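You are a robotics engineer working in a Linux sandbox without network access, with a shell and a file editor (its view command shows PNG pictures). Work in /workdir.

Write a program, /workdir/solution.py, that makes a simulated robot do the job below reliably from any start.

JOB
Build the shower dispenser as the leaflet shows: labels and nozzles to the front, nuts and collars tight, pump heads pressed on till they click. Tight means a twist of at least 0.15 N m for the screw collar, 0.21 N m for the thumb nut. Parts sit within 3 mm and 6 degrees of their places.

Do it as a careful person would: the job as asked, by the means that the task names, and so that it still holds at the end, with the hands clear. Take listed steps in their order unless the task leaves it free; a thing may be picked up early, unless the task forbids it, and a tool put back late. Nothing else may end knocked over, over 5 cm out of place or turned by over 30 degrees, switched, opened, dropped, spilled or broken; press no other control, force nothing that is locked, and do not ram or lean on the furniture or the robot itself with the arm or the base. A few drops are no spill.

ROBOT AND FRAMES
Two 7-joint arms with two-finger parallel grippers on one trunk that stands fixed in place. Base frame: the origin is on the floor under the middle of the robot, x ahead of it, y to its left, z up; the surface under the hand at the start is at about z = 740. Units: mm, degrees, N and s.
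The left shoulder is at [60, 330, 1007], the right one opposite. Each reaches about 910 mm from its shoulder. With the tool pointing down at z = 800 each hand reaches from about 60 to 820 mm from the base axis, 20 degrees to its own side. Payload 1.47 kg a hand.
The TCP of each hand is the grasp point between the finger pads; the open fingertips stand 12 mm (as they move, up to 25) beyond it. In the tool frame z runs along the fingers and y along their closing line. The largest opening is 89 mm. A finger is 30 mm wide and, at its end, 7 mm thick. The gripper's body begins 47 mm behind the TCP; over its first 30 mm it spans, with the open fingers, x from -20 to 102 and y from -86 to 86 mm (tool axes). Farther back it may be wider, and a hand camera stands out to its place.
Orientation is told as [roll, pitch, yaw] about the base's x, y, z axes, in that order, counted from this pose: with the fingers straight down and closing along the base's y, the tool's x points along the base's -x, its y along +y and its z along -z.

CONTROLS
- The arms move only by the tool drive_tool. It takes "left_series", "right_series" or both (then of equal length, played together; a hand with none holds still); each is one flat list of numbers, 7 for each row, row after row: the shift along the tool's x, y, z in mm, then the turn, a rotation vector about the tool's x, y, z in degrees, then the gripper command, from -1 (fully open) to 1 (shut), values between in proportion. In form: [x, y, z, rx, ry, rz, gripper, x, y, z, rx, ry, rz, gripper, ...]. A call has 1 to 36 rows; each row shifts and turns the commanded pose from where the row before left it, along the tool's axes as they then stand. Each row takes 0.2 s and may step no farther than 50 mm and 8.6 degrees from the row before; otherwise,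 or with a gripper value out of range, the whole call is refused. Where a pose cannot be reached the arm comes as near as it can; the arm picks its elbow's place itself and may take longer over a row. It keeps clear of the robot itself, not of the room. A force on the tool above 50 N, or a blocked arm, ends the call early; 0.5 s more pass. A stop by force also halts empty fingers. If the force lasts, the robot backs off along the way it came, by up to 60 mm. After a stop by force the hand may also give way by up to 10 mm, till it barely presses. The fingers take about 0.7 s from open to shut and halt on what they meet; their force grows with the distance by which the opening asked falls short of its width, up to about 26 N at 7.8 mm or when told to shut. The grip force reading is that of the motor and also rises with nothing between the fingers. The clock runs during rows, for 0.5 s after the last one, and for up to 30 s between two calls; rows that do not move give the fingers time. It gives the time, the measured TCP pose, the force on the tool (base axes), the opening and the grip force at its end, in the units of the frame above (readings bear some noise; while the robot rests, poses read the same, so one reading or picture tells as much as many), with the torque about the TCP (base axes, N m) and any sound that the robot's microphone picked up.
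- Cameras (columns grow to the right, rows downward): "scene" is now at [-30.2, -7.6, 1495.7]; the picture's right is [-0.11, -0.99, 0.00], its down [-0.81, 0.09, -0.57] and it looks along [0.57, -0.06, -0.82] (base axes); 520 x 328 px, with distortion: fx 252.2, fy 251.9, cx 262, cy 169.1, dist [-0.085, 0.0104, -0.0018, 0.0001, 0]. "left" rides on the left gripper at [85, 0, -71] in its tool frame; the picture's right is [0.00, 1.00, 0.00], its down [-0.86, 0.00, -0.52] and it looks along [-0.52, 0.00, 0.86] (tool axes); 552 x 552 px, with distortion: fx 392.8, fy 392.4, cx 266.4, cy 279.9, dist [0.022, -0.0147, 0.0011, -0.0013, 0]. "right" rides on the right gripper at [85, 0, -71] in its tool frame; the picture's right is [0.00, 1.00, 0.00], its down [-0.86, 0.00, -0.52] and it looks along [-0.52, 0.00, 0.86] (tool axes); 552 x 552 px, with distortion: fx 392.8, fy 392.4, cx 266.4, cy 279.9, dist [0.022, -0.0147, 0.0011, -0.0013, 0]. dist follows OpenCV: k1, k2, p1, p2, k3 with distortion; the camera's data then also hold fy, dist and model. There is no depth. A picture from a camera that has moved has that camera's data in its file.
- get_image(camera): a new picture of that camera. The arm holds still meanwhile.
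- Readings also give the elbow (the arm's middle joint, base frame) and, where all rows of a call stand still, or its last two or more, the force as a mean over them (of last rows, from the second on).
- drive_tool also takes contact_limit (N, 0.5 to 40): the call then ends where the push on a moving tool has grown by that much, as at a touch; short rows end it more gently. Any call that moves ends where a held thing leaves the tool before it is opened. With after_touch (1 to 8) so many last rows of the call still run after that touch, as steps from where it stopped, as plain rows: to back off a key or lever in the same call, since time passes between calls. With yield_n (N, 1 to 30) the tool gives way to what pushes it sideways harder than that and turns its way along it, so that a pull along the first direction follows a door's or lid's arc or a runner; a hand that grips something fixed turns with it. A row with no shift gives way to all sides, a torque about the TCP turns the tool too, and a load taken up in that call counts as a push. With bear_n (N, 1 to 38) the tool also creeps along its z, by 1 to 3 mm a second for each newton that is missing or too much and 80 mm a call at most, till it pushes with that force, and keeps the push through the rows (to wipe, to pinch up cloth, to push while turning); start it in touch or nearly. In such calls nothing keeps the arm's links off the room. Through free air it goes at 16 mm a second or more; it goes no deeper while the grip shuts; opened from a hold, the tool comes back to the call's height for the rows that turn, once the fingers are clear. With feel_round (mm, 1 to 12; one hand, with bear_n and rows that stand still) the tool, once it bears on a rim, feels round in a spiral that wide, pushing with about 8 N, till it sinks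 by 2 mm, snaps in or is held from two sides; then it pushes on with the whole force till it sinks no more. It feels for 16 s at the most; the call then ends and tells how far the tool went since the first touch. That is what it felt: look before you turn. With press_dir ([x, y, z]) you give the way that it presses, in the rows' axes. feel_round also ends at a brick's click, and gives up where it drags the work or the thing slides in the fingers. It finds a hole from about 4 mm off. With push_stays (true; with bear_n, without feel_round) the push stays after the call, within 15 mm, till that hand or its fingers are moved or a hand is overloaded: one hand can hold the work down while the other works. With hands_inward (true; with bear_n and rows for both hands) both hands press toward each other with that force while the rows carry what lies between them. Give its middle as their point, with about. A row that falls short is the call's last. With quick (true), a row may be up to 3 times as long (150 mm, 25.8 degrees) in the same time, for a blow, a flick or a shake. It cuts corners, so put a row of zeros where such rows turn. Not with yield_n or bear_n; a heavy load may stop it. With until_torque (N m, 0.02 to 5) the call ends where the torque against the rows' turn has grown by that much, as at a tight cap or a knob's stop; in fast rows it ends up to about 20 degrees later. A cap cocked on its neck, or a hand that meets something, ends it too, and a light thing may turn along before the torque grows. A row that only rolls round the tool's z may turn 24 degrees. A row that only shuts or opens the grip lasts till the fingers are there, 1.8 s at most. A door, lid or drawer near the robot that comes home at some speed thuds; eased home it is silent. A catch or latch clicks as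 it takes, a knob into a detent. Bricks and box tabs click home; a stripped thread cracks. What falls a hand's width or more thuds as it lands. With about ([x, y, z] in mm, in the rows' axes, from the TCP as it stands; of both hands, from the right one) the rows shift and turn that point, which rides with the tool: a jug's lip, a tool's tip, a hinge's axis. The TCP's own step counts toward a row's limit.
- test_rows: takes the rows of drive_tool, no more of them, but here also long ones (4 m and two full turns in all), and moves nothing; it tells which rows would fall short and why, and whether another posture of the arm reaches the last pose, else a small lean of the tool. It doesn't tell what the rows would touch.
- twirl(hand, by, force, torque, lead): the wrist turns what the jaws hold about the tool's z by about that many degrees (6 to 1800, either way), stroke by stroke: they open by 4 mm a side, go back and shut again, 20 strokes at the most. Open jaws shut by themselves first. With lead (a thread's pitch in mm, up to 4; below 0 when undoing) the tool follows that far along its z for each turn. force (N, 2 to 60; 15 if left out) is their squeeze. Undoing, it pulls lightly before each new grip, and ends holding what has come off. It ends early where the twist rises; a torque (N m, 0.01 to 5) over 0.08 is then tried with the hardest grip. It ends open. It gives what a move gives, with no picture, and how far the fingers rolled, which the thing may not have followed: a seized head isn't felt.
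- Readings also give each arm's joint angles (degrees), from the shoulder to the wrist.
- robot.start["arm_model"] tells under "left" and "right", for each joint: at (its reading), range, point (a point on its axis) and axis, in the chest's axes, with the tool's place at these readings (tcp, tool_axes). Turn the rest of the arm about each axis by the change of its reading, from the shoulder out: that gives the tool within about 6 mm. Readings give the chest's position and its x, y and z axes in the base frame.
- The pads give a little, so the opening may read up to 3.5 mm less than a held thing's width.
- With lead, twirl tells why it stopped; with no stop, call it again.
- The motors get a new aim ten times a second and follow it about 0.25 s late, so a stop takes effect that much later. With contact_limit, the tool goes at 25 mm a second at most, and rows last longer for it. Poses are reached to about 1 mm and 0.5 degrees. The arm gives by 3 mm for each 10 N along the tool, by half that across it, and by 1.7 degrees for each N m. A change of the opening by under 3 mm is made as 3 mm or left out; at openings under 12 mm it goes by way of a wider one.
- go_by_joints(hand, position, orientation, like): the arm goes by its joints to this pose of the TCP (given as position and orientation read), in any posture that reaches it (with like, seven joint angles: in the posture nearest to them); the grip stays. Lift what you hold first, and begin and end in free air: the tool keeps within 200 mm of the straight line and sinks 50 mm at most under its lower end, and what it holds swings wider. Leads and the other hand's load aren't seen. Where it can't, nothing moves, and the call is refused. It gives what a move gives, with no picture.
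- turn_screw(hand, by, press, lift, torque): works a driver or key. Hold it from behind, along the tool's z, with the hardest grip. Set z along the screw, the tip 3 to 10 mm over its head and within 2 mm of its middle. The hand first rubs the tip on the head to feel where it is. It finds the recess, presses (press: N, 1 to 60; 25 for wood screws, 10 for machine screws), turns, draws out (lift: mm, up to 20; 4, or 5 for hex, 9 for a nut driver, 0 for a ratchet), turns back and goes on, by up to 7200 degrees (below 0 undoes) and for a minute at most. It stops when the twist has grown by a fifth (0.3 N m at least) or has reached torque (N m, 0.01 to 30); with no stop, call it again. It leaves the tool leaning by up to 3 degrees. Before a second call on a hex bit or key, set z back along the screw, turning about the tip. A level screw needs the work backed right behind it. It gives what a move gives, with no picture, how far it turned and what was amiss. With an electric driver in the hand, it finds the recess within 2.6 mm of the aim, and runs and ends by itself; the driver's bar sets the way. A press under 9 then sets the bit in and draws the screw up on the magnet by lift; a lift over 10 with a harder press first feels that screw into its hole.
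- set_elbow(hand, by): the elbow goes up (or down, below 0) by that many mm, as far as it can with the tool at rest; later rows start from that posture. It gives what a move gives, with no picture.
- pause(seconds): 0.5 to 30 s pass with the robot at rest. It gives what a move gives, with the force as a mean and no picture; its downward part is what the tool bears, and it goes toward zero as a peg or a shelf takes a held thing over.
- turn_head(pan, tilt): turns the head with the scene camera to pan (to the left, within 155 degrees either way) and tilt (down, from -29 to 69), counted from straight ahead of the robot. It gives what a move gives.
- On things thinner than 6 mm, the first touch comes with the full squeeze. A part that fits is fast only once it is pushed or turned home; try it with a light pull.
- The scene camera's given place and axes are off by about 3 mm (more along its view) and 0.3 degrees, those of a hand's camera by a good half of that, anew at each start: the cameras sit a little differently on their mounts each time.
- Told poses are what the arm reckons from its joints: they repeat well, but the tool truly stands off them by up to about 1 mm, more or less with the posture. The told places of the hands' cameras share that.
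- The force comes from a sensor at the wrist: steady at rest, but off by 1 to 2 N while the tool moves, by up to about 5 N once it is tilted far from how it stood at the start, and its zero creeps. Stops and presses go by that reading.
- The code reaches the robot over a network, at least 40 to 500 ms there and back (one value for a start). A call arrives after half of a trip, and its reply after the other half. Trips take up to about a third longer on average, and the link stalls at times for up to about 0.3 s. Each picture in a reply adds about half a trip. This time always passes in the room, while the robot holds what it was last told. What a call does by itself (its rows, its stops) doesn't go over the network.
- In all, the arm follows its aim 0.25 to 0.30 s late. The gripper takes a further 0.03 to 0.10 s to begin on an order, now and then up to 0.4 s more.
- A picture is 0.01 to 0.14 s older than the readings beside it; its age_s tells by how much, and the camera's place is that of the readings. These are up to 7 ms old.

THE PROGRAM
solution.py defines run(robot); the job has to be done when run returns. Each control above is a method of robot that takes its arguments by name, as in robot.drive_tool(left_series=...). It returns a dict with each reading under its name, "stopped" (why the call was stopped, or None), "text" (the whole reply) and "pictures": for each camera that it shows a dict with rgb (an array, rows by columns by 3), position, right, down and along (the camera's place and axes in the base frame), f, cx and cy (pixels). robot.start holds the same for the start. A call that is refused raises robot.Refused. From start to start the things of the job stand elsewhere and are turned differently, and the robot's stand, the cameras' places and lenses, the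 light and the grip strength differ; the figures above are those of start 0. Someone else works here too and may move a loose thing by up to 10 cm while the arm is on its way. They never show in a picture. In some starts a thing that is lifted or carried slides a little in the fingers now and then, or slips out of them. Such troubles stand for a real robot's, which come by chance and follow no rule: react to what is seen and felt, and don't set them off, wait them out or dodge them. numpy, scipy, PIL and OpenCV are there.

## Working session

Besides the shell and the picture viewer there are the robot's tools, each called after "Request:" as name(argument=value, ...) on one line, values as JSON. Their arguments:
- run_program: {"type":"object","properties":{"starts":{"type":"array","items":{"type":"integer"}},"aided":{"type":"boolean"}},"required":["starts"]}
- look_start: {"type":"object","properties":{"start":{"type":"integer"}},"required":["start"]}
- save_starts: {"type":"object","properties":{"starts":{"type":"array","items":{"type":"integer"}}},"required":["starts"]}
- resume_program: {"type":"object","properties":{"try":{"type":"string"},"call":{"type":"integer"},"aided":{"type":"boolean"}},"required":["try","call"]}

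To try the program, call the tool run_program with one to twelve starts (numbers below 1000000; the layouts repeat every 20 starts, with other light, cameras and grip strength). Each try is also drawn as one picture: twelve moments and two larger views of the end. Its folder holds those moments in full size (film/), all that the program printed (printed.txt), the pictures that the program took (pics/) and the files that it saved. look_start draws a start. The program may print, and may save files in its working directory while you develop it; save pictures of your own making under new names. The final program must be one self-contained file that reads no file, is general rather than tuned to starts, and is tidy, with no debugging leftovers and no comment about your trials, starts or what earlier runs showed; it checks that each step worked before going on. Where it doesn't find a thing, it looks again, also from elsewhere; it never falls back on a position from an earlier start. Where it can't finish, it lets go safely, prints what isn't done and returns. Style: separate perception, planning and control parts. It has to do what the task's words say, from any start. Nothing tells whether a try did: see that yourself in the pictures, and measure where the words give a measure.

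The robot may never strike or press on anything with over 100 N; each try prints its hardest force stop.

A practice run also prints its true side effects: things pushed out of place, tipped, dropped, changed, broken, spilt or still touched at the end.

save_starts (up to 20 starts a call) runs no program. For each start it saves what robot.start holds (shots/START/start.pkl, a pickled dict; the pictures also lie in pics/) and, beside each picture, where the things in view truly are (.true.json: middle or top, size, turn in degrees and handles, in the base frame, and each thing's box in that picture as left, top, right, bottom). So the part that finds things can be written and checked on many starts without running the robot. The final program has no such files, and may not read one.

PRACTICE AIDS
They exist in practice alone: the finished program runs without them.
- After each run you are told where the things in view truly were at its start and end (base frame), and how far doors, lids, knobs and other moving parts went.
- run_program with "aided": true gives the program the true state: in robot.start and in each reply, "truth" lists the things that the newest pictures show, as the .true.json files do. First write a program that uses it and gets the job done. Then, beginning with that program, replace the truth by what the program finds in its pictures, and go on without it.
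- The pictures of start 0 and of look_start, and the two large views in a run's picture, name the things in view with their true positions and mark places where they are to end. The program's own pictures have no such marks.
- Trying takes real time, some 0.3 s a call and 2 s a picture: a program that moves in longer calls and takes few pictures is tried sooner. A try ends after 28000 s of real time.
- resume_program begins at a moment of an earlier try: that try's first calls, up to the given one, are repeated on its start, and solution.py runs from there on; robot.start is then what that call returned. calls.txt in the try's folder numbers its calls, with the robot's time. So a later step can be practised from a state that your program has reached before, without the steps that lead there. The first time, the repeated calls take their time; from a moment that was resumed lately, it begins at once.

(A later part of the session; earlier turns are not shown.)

View /workdir/v/a.png

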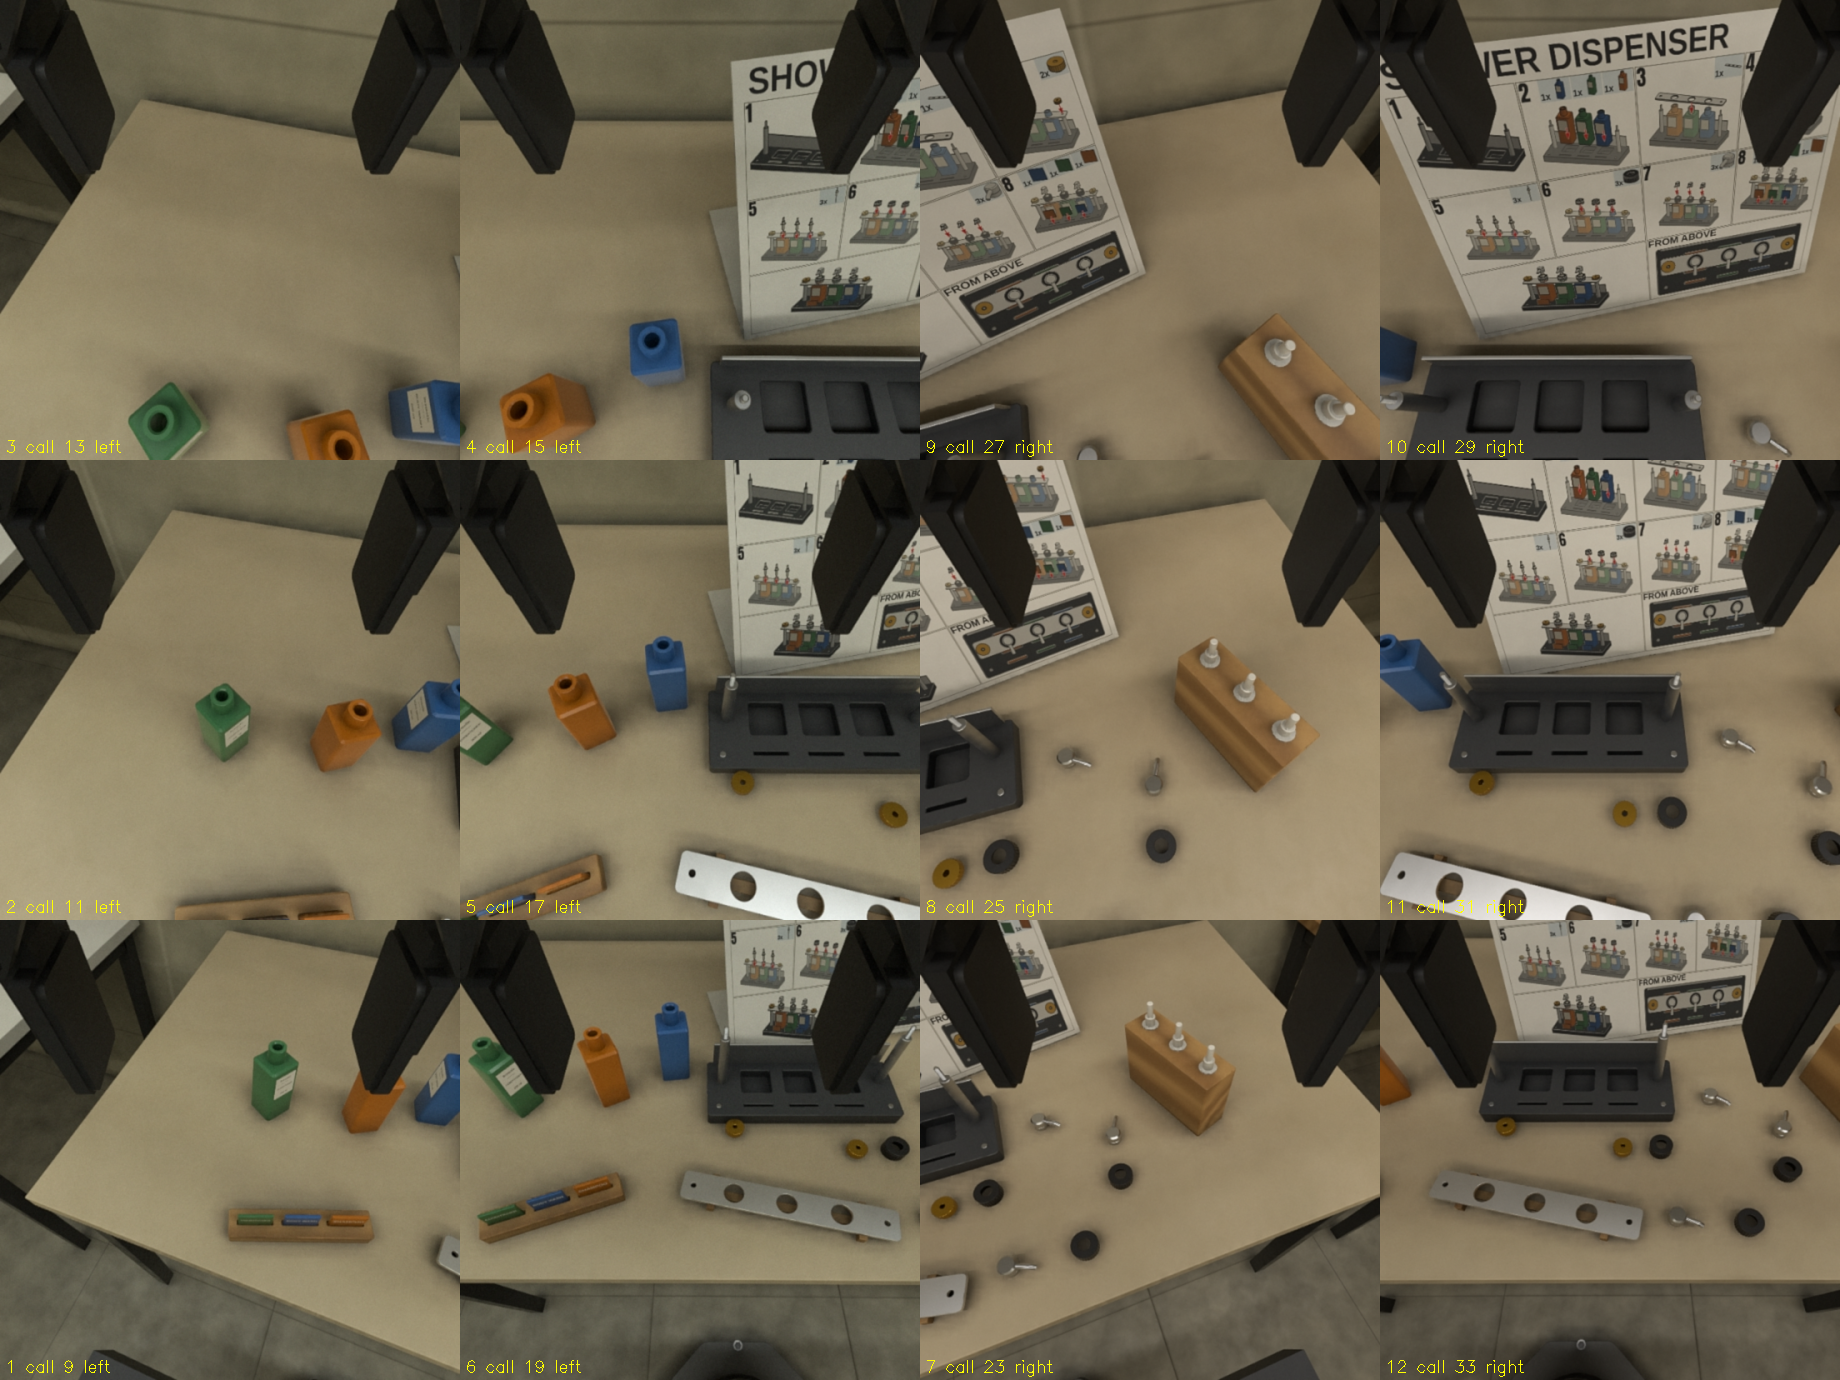

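Request:
run_program(starts=[1,2,3,4,5,6,7,8,9,10], aided=true)

```text
start 1: the program ran to its end; ended at 54 s after 35 calls; force stops 0; side effects: none; picture: runs/014_start1/film.png
truly, at the start (base frame, mm): shampoo refill bottle middle [370.0, 71.0, 801.0], turned 177.0 degrees; pump insert middle [502.0, -443.0, 815.0], turned -97.0 degrees; shampoo tag middle [428.0, 247.0, 765.0], turned -122.0 degrees; conditioner refill bottle middle [637.0, 128.0, 801.0], turned 123.0 degrees; pump insert middle [556.0, -449.0, 815.0], turned -97.0 degrees; conditioner tag middle [485.0, 341.0, 765.0], turned -122.0 degrees; body wash refill bottle middle [593.0, 265.0, 801.0], turned 173.0 degrees; body wash tag middle [456.0, 294.0, 765.0], turned -122.0 degrees; locking bar middle [480.0, 38.0, 754.0], turned -89.0 degrees; screw collar middle [415.0, -137.0, 748.0], turned -92.0 degrees; pump head middle [709.0, -177.0, 749.0], turned -35.0 degrees; screw collar middle [439.0, -249.0, 748.0], turned -104.0 degrees; pump head middle [619.0, -316.0, 749.0], turned -89.0 degrees; screw collar middle [501.0, -362.0, 748.0], turned -134.0 degrees; pump head middle [596.0, -227.0, 749.0], turned -41.0 degrees; thumb nut middle [554.0, 153.0, 747.0], turned -126.0 degrees
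truly, at the end (base frame, mm): shampoo refill bottle middle [370.0, 71.0, 801.0], turned 177.0 degrees; pump insert middle [502.0, -443.0, 815.0], turned -97.0 degrees; shampoo tag middle [428.0, 247.0, 765.0], turned -122.0 degrees; conditioner refill bottle middle [637.0, 128.0, 801.0], turned 123.0 degrees; pump insert middle [556.0, -449.0, 815.0], turned -97.0 degrees; conditioner tag middle [485.0, 341.0, 765.0], turned -122.0 degrees; body wash refill bottle middle [593.0, 265.0, 801.0], turned 173.0 degrees; pump insert middle [611.0, -455.0, 815.0], turned -97.0 degrees; body wash tag middle [456.0, 294.0, 765.0], turned -122.0 degrees; locking bar middle [480.0, 38.0, 754.0], turned -89.0 degrees; screw collar middle [415.0, -137.0, 748.0], turned -92.0 degrees; screw collar middle [439.0, -249.0, 748.0], turned -104.0 degrees; pump head middle [619.0, -316.0, 749.0], turned -89.0 degrees; screw collar middle [501.0, -362.0, 748.0], turned -134.0 degrees; pump head middle [596.0, -227.0, 749.0], turned -41.0 degrees; thumb nut middle [554.0, 153.0, 747.0], turned -126.0 degrees

start 2: the program ran to its end; ended at 62 s after 35 calls; force stops 0; side effects: none; picture: runs/014_start2/film.png
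truly, at the start (base frame, mm): shampoo refill bottle middle [555.0, 189.0, 801.0], turned -9.0 degrees; pump insert middle [571.0, -495.0, 815.0], turned -55.0 degrees; shampoo tag middle [340.0, 213.0, 765.0], turned -80.0 degrees; conditioner refill bottle middle [594.0, 277.0, 801.0], turned 11.0 degrees; pump insert middle [616.0, -463.0, 815.0], turned -55.0 degrees; conditioner tag middle [322.0, 321.0, 765.0], turned -80.0 degrees; body wash refill bottle middle [456.0, 283.0, 801.0], turned -32.0 degrees; body wash tag middle [331.0, 267.0, 765.0], turned -80.0 degrees; locking bar middle [346.0, -8.0, 754.0], turned -99.0 degrees; screw collar middle [358.0, -241.0, 748.0], turned 82.0 degrees; pump head middle [596.0, -261.0, 749.0], turned -73.0 degrees; screw collar middle [332.0, -328.0, 748.0], turned -114.0 degrees; pump head middle [580.0, -357.0, 749.0], turned -52.0 degrees; screw collar middle [440.0, -348.0, 748.0], turned -60.0 degrees; pump head middle [478.0, -252.0, 749.0], turned -40.0 degrees; thumb nut middle [437.0, 189.0, 747.0], turned 62.0 degrees
truly, at the end (base frame, mm): shampoo refill bottle middle [555.0, 189.0, 801.0], turned -9.0 degrees; pump insert middle [571.0, -495.0, 815.0], turned -55.0 degrees; shampoo tag middle [340.0, 213.0, 765.0], turned -80.0 degrees; conditioner refill bottle middle [594.0, 277.0, 801.0], turned 11.0 degrees; pump insert middle [616.0, -463.0, 815.0], turned -55.0 degrees; conditioner tag middle [322.0, 321.0, 765.0], turned -80.0 degrees; body wash refill bottle middle [456.0, 283.0, 801.0], turned -32.0 degrees; pump insert middle [661.0, -431.0, 815.0], turned -55.0 degrees; body wash tag middle [331.0, 267.0, 765.0], turned -80.0 degrees; locking bar middle [346.0, -8.0, 754.0], turned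 -99.0 degrees; screw collar middle [358.0, -241.0, 748.0], turned 82.0 degrees; pump head middle [596.0, -261.0, 749.0], turned -73.0 degrees; screw collar middle [332.0, -328.0, 748.0], turned -114.0 degrees; pump head middle [580.0, -357.0, 749.0], turned -52.0 degrees; screw collar middle [440.0, -348.0, 748.0], turned -60.0 degrees; pump head middle [478.0, -252.0, 749.0], turned -40.0 degrees

start 3: the program ran to its end; ended at 53 s after 35 calls; force stops 0; side effects: none; picture: runs/014_start3/film.png
truly, at the start (base frame, mm): shampoo refill bottle middle [429.0, 221.0, 801.0], turned 151.0 degrees; pump insert middle [533.0, -379.0, 815.0], turned -118.0 degrees; shampoo tag middle [291.0, 301.0, 765.0], turned -102.0 degrees; conditioner refill bottle middle [490.0, 433.0, 801.0], turned -176.0 degrees; pump insert middle [582.0, -405.0, 815.0], turned -118.0 degrees; conditioner tag middle [314.0, 409.0, 765.0], turned -102.0 degrees; body wash refill bottle middle [562.0, 128.0, 801.0], turned -79.0 degrees; pump insert middle [630.0, -431.0, 815.0], turned -118.0 degrees; body wash tag middle [303.0, 355.0, 765.0], turned -102.0 degrees; locking bar middle [255.0, 50.0, 754.0], turned -83.0 degrees; screw collar middle [264.0, -155.0, 748.0], turned -108.0 degrees; pump head middle [570.0, -220.0, 749.0], turned -47.0 degrees; screw collar middle [271.0, -240.0, 748.0], turned -54.0 degrees; pump head middle [473.0, -232.0, 749.0], turned -137.0 degrees; screw collar middle [350.0, -282.0, 748.0], turned -55.0 degrees; pump head middle [468.0, -170.0, 749.0], turned -49.0 degrees
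truly, at the end (base frame, mm): shampoo refill bottle middle [429.0, 221.0, 801.0], turned 151.0 degrees; pump insert middle [533.0, -379.0, 815.0], turned -118.0 degrees; shampoo tag middle [291.0, 301.0, 765.0], turned -102.0 degrees; conditioner refill bottle middle [490.0, 433.0, 801.0], turned -176.0 degrees; pump insert middle [582.0, -405.0, 815.0], turned -118.0 degrees; conditioner tag middle [314.0, 409.0, 765.0], turned -102.0 degrees; body wash refill bottle middle [562.0, 128.0, 801.0], turned -79.0 degrees; pump insert middle [630.0, -431.0, 815.0], turned -118.0 degrees; body wash tag middle [303.0, 355.0, 765.0], turned -102.0 degrees; locking bar middle [255.0, 50.0, 754.0], turned -83.0 degrees; screw collar middle [264.0, -155.0, 748.0], turned -108.0 degrees; pump head middle [570.0, -220.0, 749.0], turned -47.0 degrees; screw collar middle [271.0, -240.0, 748.0], turned -54.0 degrees; pump head middle [473.0, -232.0, 749.0], turned -137.0 degrees; screw collar middle [350.0, -282.0, 748.0], turned -55.0 degrees; pump head middle [468.0, -170.0, 749.0], turned -49.0 degrees

start 4: the program ran to its end; ended at 47 s after 35 calls; force stops 0; side effects: none; picture: runs/014_start4/film.png
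truly, at the start (base frame, mm): shampoo refill bottle middle [375.0, 534.0, 801.0], turned -5.0 degrees; pump insert middle [405.0, -307.0, 815.0], turned -111.0 degrees; shampoo tag middle [251.0, 386.0, 765.0], turned -113.0 degrees; conditioner refill bottle middle [473.0, 442.0, 801.0], turned -167.0 degrees; pump insert middle [456.0, -326.0, 815.0], turned -111.0 degrees; conditioner tag middle [294.0, 487.0, 765.0], turned -113.0 degrees; body wash refill bottle middle [435.0, 293.0, 801.0], turned -180.0 degrees; pump insert middle [508.0, -346.0, 815.0], turned -111.0 degrees; body wash tag middle [273.0, 436.0, 765.0], turned -113.0 degrees; locking bar middle [275.0, 175.0, 754.0], turned -82.0 degrees; screw collar middle [377.0, 27.0, 748.0], turned -99.0 degrees; pump head middle [492.0, -171.0, 749.0], turned -49.0 degrees; screw collar middle [338.0, -233.0, 748.0], turned -116.0 degrees; pump head middle [413.0, -161.0, 749.0], turned -91.0 degrees; screw collar middle [266.0, -261.0, 748.0], turned 121.0 degrees; pump head middle [334.0, -48.0, 749.0], turned -8.0 degrees
truly, at the end (base frame, mm): shampoo refill bottle middle [375.0, 534.0, 801.0], turned -5.0 degrees; pump insert middle [405.0, -307.0, 815.0], turned -111.0 degrees; shampoo tag middle [251.0, 386.0, 765.0], turned -113.0 degrees; conditioner refill bottle middle [473.0, 442.0, 801.0], turned -167.0 degrees; pump insert middle [456.0, -326.0, 815.0], turned -111.0 degrees; conditioner tag middle [294.0, 487.0, 765.0], turned -113.0 degrees; body wash refill bottle middle [435.0, 293.0, 801.0], turned -180.0 degrees; pump insert middle [508.0, -346.0, 815.0], turned -111.0 degrees; body wash tag middle [273.0, 436.0, 765.0], turned -113.0 degrees; locking bar middle [275.0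, 175.0, 754.0], turned -82.0 degrees; screw collar middle [377.0, 27.0, 748.0], turned -99.0 degrees; pump head middle [492.0, -171.0, 749.0], turned -49.0 degrees; screw collar middle [338.0, -233.0, 748.0], turned -116.0 degrees; pump head middle [413.0, -161.0, 749.0], turned -91.0 degrees; screw collar middle [266.0, -261.0, 748.0], turned 121.0 degrees; pump head middle [334.0, -48.0, 749.0], turned -8.0 degrees

start 5: the program ran to its end; ended at 53 s after 35 calls; force stops 0; side effects: none; picture: runs/014_start5/film.png
truly, at the start (base frame, mm): shampoo refill bottle middle [590.0, 240.0, 801.0], turned 63.0 degrees; pump insert middle [444.0, -358.0, 815.0], turned -88.0 degrees; shampoo tag middle [434.0, 425.0, 765.0], turned -123.0 degrees; conditioner refill bottle middle [656.0, 55.0, 801.0], turned -7.0 degrees; pump insert middle [499.0, -356.0, 815.0], turned -88.0 degrees; conditioner tag middle [495.0, 517.0, 765.0], turned -123.0 degrees; body wash refill bottle middle [631.0, 333.0, 801.0], turned 49.0 degrees; pump insert middle [554.0, -354.0, 815.0], turned -88.0 degrees; body wash tag middle [464.0, 471.0, 765.0], turned -123.0 degrees; locking bar middle [389.0, 91.0, 754.0], turned -78.0 degrees; screw collar middle [418.0, -249.0, 748.0], turned -122.0 degrees; pump head middle [572.0, -110.0, 749.0], turned -87.0 degrees; screw collar middle [355.0, -199.0, 748.0], turned -87.0 degrees; pump head middle [545.0, -203.0, 749.0], turned -153.0 degrees; screw collar middle [315.0, -275.0, 748.0], turned -86.0 degrees; pump head middle [447.0, -177.0, 749.0], turned -14.0 degrees
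truly, at the end (base frame, mm): shampoo refill bottle middle [590.0, 240.0, 801.0], turned 63.0 degrees; pump insert middle [444.0, -358.0, 815.0], turned -88.0 degrees; shampoo tag middle [434.0, 425.0, 765.0], turned -123.0 degrees; conditioner refill bottle middle [656.0, 55.0, 801.0], turned -7.0 degrees; pump insert middle [499.0, -356.0, 815.0], turned -88.0 degrees; conditioner tag middle [495.0, 517.0, 765.0], turned -123.0 degrees; body wash refill bottle middle [631.0, 333.0, 801.0], turned 49.0 degrees; pump insert middle [554.0, -354.0, 815.0], turned -88.0 degrees; body wash tag middle [464.0, 471.0, 765.0], turned -123.0 degrees; locking bar middle [389.0, 91.0, 754.0], turned -78.0 degrees; screw collar middle [418.0, -249.0, 748.0], turned -122.0 degrees; pump head middle [572.0, -110.0, 749.0], turned -87.0 degrees; screw collar middle [355.0, -199.0, 748.0], turned -87.0 degrees; pump head middle [545.0, -203.0, 749.0], turned -153.0 degrees; screw collar middle [315.0, -275.0, 748.0], turned -86.0 degrees; pump head middle [447.0, -177.0, 749.0], turned -14.0 degrees

start 6: the program ran to its end; ended at 46 s after 35 calls; force stops 0; side effects: none; picture: runs/014_start6/film.png
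truly, at the start (base frame, mm): shampoo refill bottle middle [725.0, 302.0, 801.0], turned -34.0 degrees; pump insert middle [499.0, -317.0, 815.0], turned -115.0 degrees; shampoo tag middle [429.0, 355.0, 765.0], turned -66.0 degrees; conditioner refill bottle middle [543.0, 403.0, 801.0], turned 53.0 degrees; pump insert middle [548.0, -340.0, 815.0], turned -115.0 degrees; conditioner tag middle [385.0, 456.0, 765.0], turned -66.0 degrees; body wash refill bottle middle [696.0, 161.0, 801.0], turned -23.0 degrees; pump insert middle [598.0, -364.0, 815.0], turned -115.0 degrees; body wash tag middle [407.0, 405.0, 765.0], turned -66.0 degrees; locking bar middle [433.0, 116.0, 754.0], turned -98.0 degrees; screw collar middle [384.0, -146.0, 748.0], turned -70.0 degrees; pump head middle [637.0, -131.0, 749.0], turned -40.0 degrees; screw collar middle [507.0, -201.0, 748.0], turned -86.0 degrees; pump head middle [579.0, -204.0, 749.0], turned 154.0 degrees; screw collar middle [392.0, -250.0, 748.0], turned -129.0 degrees; pump head middle [466.0, -81.0, 749.0], turned -172.0 degrees
truly, at the end (base frame, mm): shampoo refill bottle middle [725.0, 302.0, 801.0], turned -34.0 degrees; pump insert middle [499.0, -317.0, 815.0], turned -115.0 degrees; shampoo tag middle [429.0, 355.0, 765.0], turned -66.0 degrees; conditioner refill bottle middle [543.0, 403.0, 801.0], turned 53.0 degrees; pump insert middle [548.0, -340.0, 815.0], turned -115.0 degrees; conditioner tag middle [385.0, 456.0, 765.0], turned -66.0 degrees; body wash refill bottle middle [696.0, 161.0, 801.0], turned -23.0 degrees; pump insert middle [598.0, -364.0, 815.0], turned -115.0 degrees; body wash tag middle [407.0, 405.0, 765.0], turned -66.0 degrees; locking bar middle [433.0, 116.0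, 754.0], turned -98.0 degrees; screw collar middle [384.0, -146.0, 748.0], turned -70.0 degrees; pump head middle [637.0, -131.0, 749.0], turned -40.0 degrees; screw collar middle [507.0, -201.0, 748.0], turned -86.0 degrees; pump head middle [579.0, -204.0, 749.0], turned 154.0 degrees; screw collar middle [392.0, -250.0, 748.0], turned -129.0 degrees; pump head middle [466.0, -81.0, 749.0], turned -172.0 degrees

start 7: the program ran to its end; ended at 53 s after 35 calls; force stops 0; side effects: none; picture: runs/014_start7/film.png
truly, at the start (base frame, mm): shampoo refill bottle middle [426.0, 485.0, 801.0], turned 98.0 degrees; pump insert middle [533.0, -339.0, 815.0], turned -81.0 degrees; shampoo tag middle [280.0, 346.0, 765.0], turned -103.0 degrees; conditioner refill bottle middle [413.0, 392.0, 801.0], turned -4.0 degrees; pump insert middle [587.0, -330.0, 815.0], turned -81.0 degrees; conditioner tag middle [304.0, 454.0, 765.0], turned -103.0 degrees; body wash refill bottle middle [549.0, 273.0, 801.0], turned -59.0 degrees; pump insert middle [642.0, -322.0, 815.0], turned -81.0 degrees; body wash tag middle [292.0, 400.0, 765.0], turned -103.0 degrees; locking bar middle [295.0, 91.0, 754.0], turned -89.0 degrees; screw collar middle [279.0, -137.0, 748.0], turned -92.0 degrees; pump head middle [469.0, -104.0, 749.0], turned -100.0 degrees; screw collar middle [356.0, -202.0, 748.0], turned -100.0 degrees; pump head middle [583.0, -165.0, 749.0], turned -159.0 degrees; screw collar middle [318.0, -332.0, 748.0], turned -72.0 degrees; pump head middle [365.0, -90.0, 749.0], turned -110.0 degrees
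truly, at the end (base frame, mm): shampoo refill bottle middle [426.0, 485.0, 801.0], turned 98.0 degrees; pump insert middle [533.0, -339.0, 815.0], turned -81.0 degrees; shampoo tag middle [280.0, 346.0, 765.0], turned -103.0 degrees; conditioner refill bottle middle [413.0, 392.0, 801.0], turned -4.0 degrees; pump insert middle [587.0, -330.0, 815.0], turned -81.0 degrees; conditioner tag middle [304.0, 454.0, 765.0], turned -103.0 degrees; body wash refill bottle middle [549.0, 273.0, 801.0], turned -59.0 degrees; pump insert middle [642.0, -322.0, 815.0], turned -81.0 degrees; body wash tag middle [292.0, 400.0, 765.0], turned -103.0 degrees; locking bar middle [295.0, 91.0, 754.0], turned -89.0 degrees; screw collar middle [279.0, -137.0, 748.0], turned -92.0 degrees; pump head middle [469.0, -104.0, 749.0], turned -100.0 degrees; screw collar middle [356.0, -202.0, 748.0], turned -100.0 degrees; pump head middle [583.0, -165.0, 749.0], turned -159.0 degrees; screw collar middle [318.0, -332.0, 748.0], turned -72.0 degrees; pump head middle [365.0, -90.0, 749.0], turned -110.0 degrees

start 8: the program ran to its end; ended at 47 s after 35 calls; force stops 0; side effects: none; picture: runs/014_start8/film.png
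truly, at the start (base frame, mm): shampoo refill bottle middle [544.0, 304.0, 801.0], turned -54.0 degrees; pump insert middle [555.0, -366.0, 815.0], turned -122.0 degrees; shampoo tag middle [381.0, 305.0, 765.0], turned -67.0 degrees; conditioner refill bottle middle [469.0, 397.0, 801.0], turned -127.0 degrees; pump insert middle [601.0, -395.0, 815.0], turned -122.0 degrees; conditioner tag middle [339.0, 406.0, 765.0], turned -67.0 degrees; body wash refill bottle middle [528.0, 554.0, 801.0], turned 53.0 degrees; pump insert middle [648.0, -424.0, 815.0], turned -122.0 degrees; body wash tag middle [360.0, 356.0, 765.0], turned -67.0 degrees; locking bar middle [387.0, 72.0, 754.0], turned -80.0 degrees; screw collar middle [337.0, -170.0, 748.0], turned -102.0 degrees; pump head middle [650.0, -136.0, 749.0], turned -94.0 degrees; screw collar middle [339.0, -275.0, 748.0], turned 90.0 degrees; pump head middle [575.0, -164.0, 749.0], turned -97.0 degrees; screw collar middle [419.0, -377.0, 748.0], turned -102.0 degrees; pump head middle [434.0, -237.0, 749.0], turned -13.0 degrees
truly, at the end (base frame, mm): shampoo refill bottle middle [544.0, 304.0, 801.0], turned -54.0 degrees; pump insert middle [555.0, -366.0, 815.0], turned -122.0 degrees; shampoo tag middle [381.0, 305.0, 765.0], turned -67.0 degrees; conditioner refill bottle middle [469.0, 397.0, 801.0], turned -127.0 degrees; pump insert middle [601.0, -395.0, 815.0], turned -122.0 degrees; conditioner tag middle [339.0, 406.0, 765.0], turned -67.0 degrees; body wash refill bottle middle [528.0, 554.0, 801.0], turned 53.0 degrees; pump insert middle [648.0, -424.0, 815.0], turned -122.0 degrees; body wash tag middle [360.0, 356.0, 765.0], turned -67.0 degrees; locking bar middle [387.0, 72.0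, 754.0], turned -80.0 degrees; screw collar middle [337.0, -170.0, 748.0], turned -102.0 degrees; screw collar middle [339.0, -275.0, 748.0], turned 90.0 degrees; pump head middle [575.0, -164.0, 749.0], turned -97.0 degrees; screw collar middle [419.0, -377.0, 748.0], turned -102.0 degrees; pump head middle [434.0, -237.0, 749.0], turned -13.0 degrees; thumb nut middle [498.0, 226.0, 747.0], turned 121.0 degrees

start 9: the program ran to its end; ended at 47 s after 35 calls; force stops 0; side effects: none; picture: runs/014_start9/film.png
truly, at the start (base frame, mm): shampoo refill bottle middle [673.0, 239.0, 801.0], turned 69.0 degrees; pump insert middle [478.0, -449.0, 815.0], turned -66.0 degrees; shampoo tag middle [371.0, 347.0, 765.0], turned -89.0 degrees; conditioner refill bottle middle [484.0, 430.0, 801.0], turned -165.0 degrees; pump insert middle [528.0, -427.0, 815.0], turned -66.0 degrees; conditioner tag middle [369.0, 457.0, 765.0], turned -89.0 degrees; body wash refill bottle middle [276.0, 65.0, 801.0], turned -3.0 degrees; pump insert middle [579.0, -405.0, 815.0], turned -66.0 degrees; body wash tag middle [370.0, 402.0, 765.0], turned -89.0 degrees; locking bar middle [398.0, 9.0, 754.0], turned -90.0 degrees; screw collar middle [349.0, -219.0, 748.0], turned -98.0 degrees; pump head middle [483.0, -186.0, 749.0], turned -66.0 degrees; screw collar middle [357.0, -339.0, 748.0], turned -101.0 degrees; pump head middle [567.0, -271.0, 749.0], turned -13.0 degrees; screw collar middle [272.0, -368.0, 748.0], turned -3.0 degrees; pump head middle [408.0, -226.0, 749.0], turned -53.0 degrees
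truly, at the end (base frame, mm): shampoo refill bottle middle [673.0, 239.0, 801.0], turned 69.0 degrees; pump insert middle [478.0, -449.0, 815.0], turned -66.0 degrees; shampoo tag middle [371.0, 347.0, 765.0], turned -89.0 degrees; conditioner refill bottle middle [484.0, 430.0, 801.0], turned -165.0 degrees; pump insert middle [528.0, -427.0, 815.0], turned -66.0 degrees; conditioner tag middle [369.0, 457.0, 765.0], turned -89.0 degrees; body wash refill bottle middle [276.0, 65.0, 801.0], turned -3.0 degrees; pump insert middle [579.0, -405.0, 815.0], turned -66.0 degrees; body wash tag middle [370.0, 402.0, 765.0], turned -89.0 degrees; locking bar middle [398.0, 9.0, 754.0], turned -90.0 degrees; screw collar middle [349.0, -219.0, 748.0], turned -98.0 degrees; pump head middle [483.0, -186.0, 749.0], turned -66.0 degrees; screw collar middle [357.0, -339.0, 748.0], turned -101.0 degrees; pump head middle [567.0, -271.0, 749.0], turned -13.0 degrees; screw collar middle [272.0, -368.0, 748.0], turned -3.0 degrees; pump head middle [408.0, -226.0, 749.0], turned -53.0 degrees

start 10: the program ran to its end; ended at 45 s after 35 calls; force stops 0; side effects: none; picture: runs/014_start10/film.png
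truly, at the start (base frame, mm): shampoo refill bottle middle [372.0, 273.0, 801.0], turned 62.0 degrees; pump insert middle [367.0, -378.0, 815.0], turned -80.0 degrees; shampoo tag middle [286.0, 301.0, 765.0], turned -84.0 degrees; conditioner refill bottle middle [454.0, 194.0, 801.0], turned 129.0 degrees; pump insert middle [421.0, -369.0, 815.0], turned -80.0 degrees; conditioner tag middle [275.0, 411.0, 765.0], turned -84.0 degrees; body wash refill bottle middle [441.0, 418.0, 801.0], turned -158.0 degrees; pump insert middle [475.0, -360.0, 815.0], turned -80.0 degrees; body wash tag middle [281.0, 356.0, 765.0], turned -84.0 degrees; locking bar middle [308.0, 83.0, 754.0], turned -88.0 degrees; screw collar middle [298.0, -173.0, 748.0], turned -88.0 degrees; pump head middle [546.0, -219.0, 749.0], turned -81.0 degrees; screw collar middle [270.0, -228.0, 748.0], turned -88.0 degrees; pump head middle [461.0, -208.0, 749.0], turned 116.0 degrees; screw collar middle [230.0, -281.0, 748.0], turned 83.0 degrees; pump head middle [242.0, -110.0, 749.0], turned -56.0 degrees
truly, at the end (base frame, mm): shampoo refill bottle middle [372.0, 273.0, 801.0], turned 62.0 degrees; pump insert middle [367.0, -378.0, 815.0], turned -80.0 degrees; shampoo tag middle [286.0, 301.0, 765.0], turned -84.0 degrees; conditioner refill bottle middle [454.0, 194.0, 801.0], turned 129.0 degrees; pump insert middle [421.0, -369.0, 815.0], turned -80.0 degrees; conditioner tag middle [275.0, 411.0, 765.0], turned -84.0 degrees; body wash refill bottle middle [441.0, 418.0, 801.0], turned -158.0 degrees; pump insert middle [475.0, -360.0, 815.0], turned -80.0 degrees; body wash tag middle [281.0, 356.0, 765.0], turned -84.0 degrees; locking bar middle [308.0, 83.0, 754.0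], turned -88.0 degrees; screw collar middle [298.0, -173.0, 748.0], turned -88.0 degrees; pump head middle [546.0, -219.0, 749.0], turned -81.0 degrees; screw collar middle [270.0, -228.0, 748.0], turned -88.0 degrees; pump head middle [461.0, -208.0, 749.0], turned 116.0 degrees; screw collar middle [230.0, -281.0, 748.0], turned 83.0 degrees; pump head middle [242.0, -110.0, 749.0], turned -56.0 degrees
```

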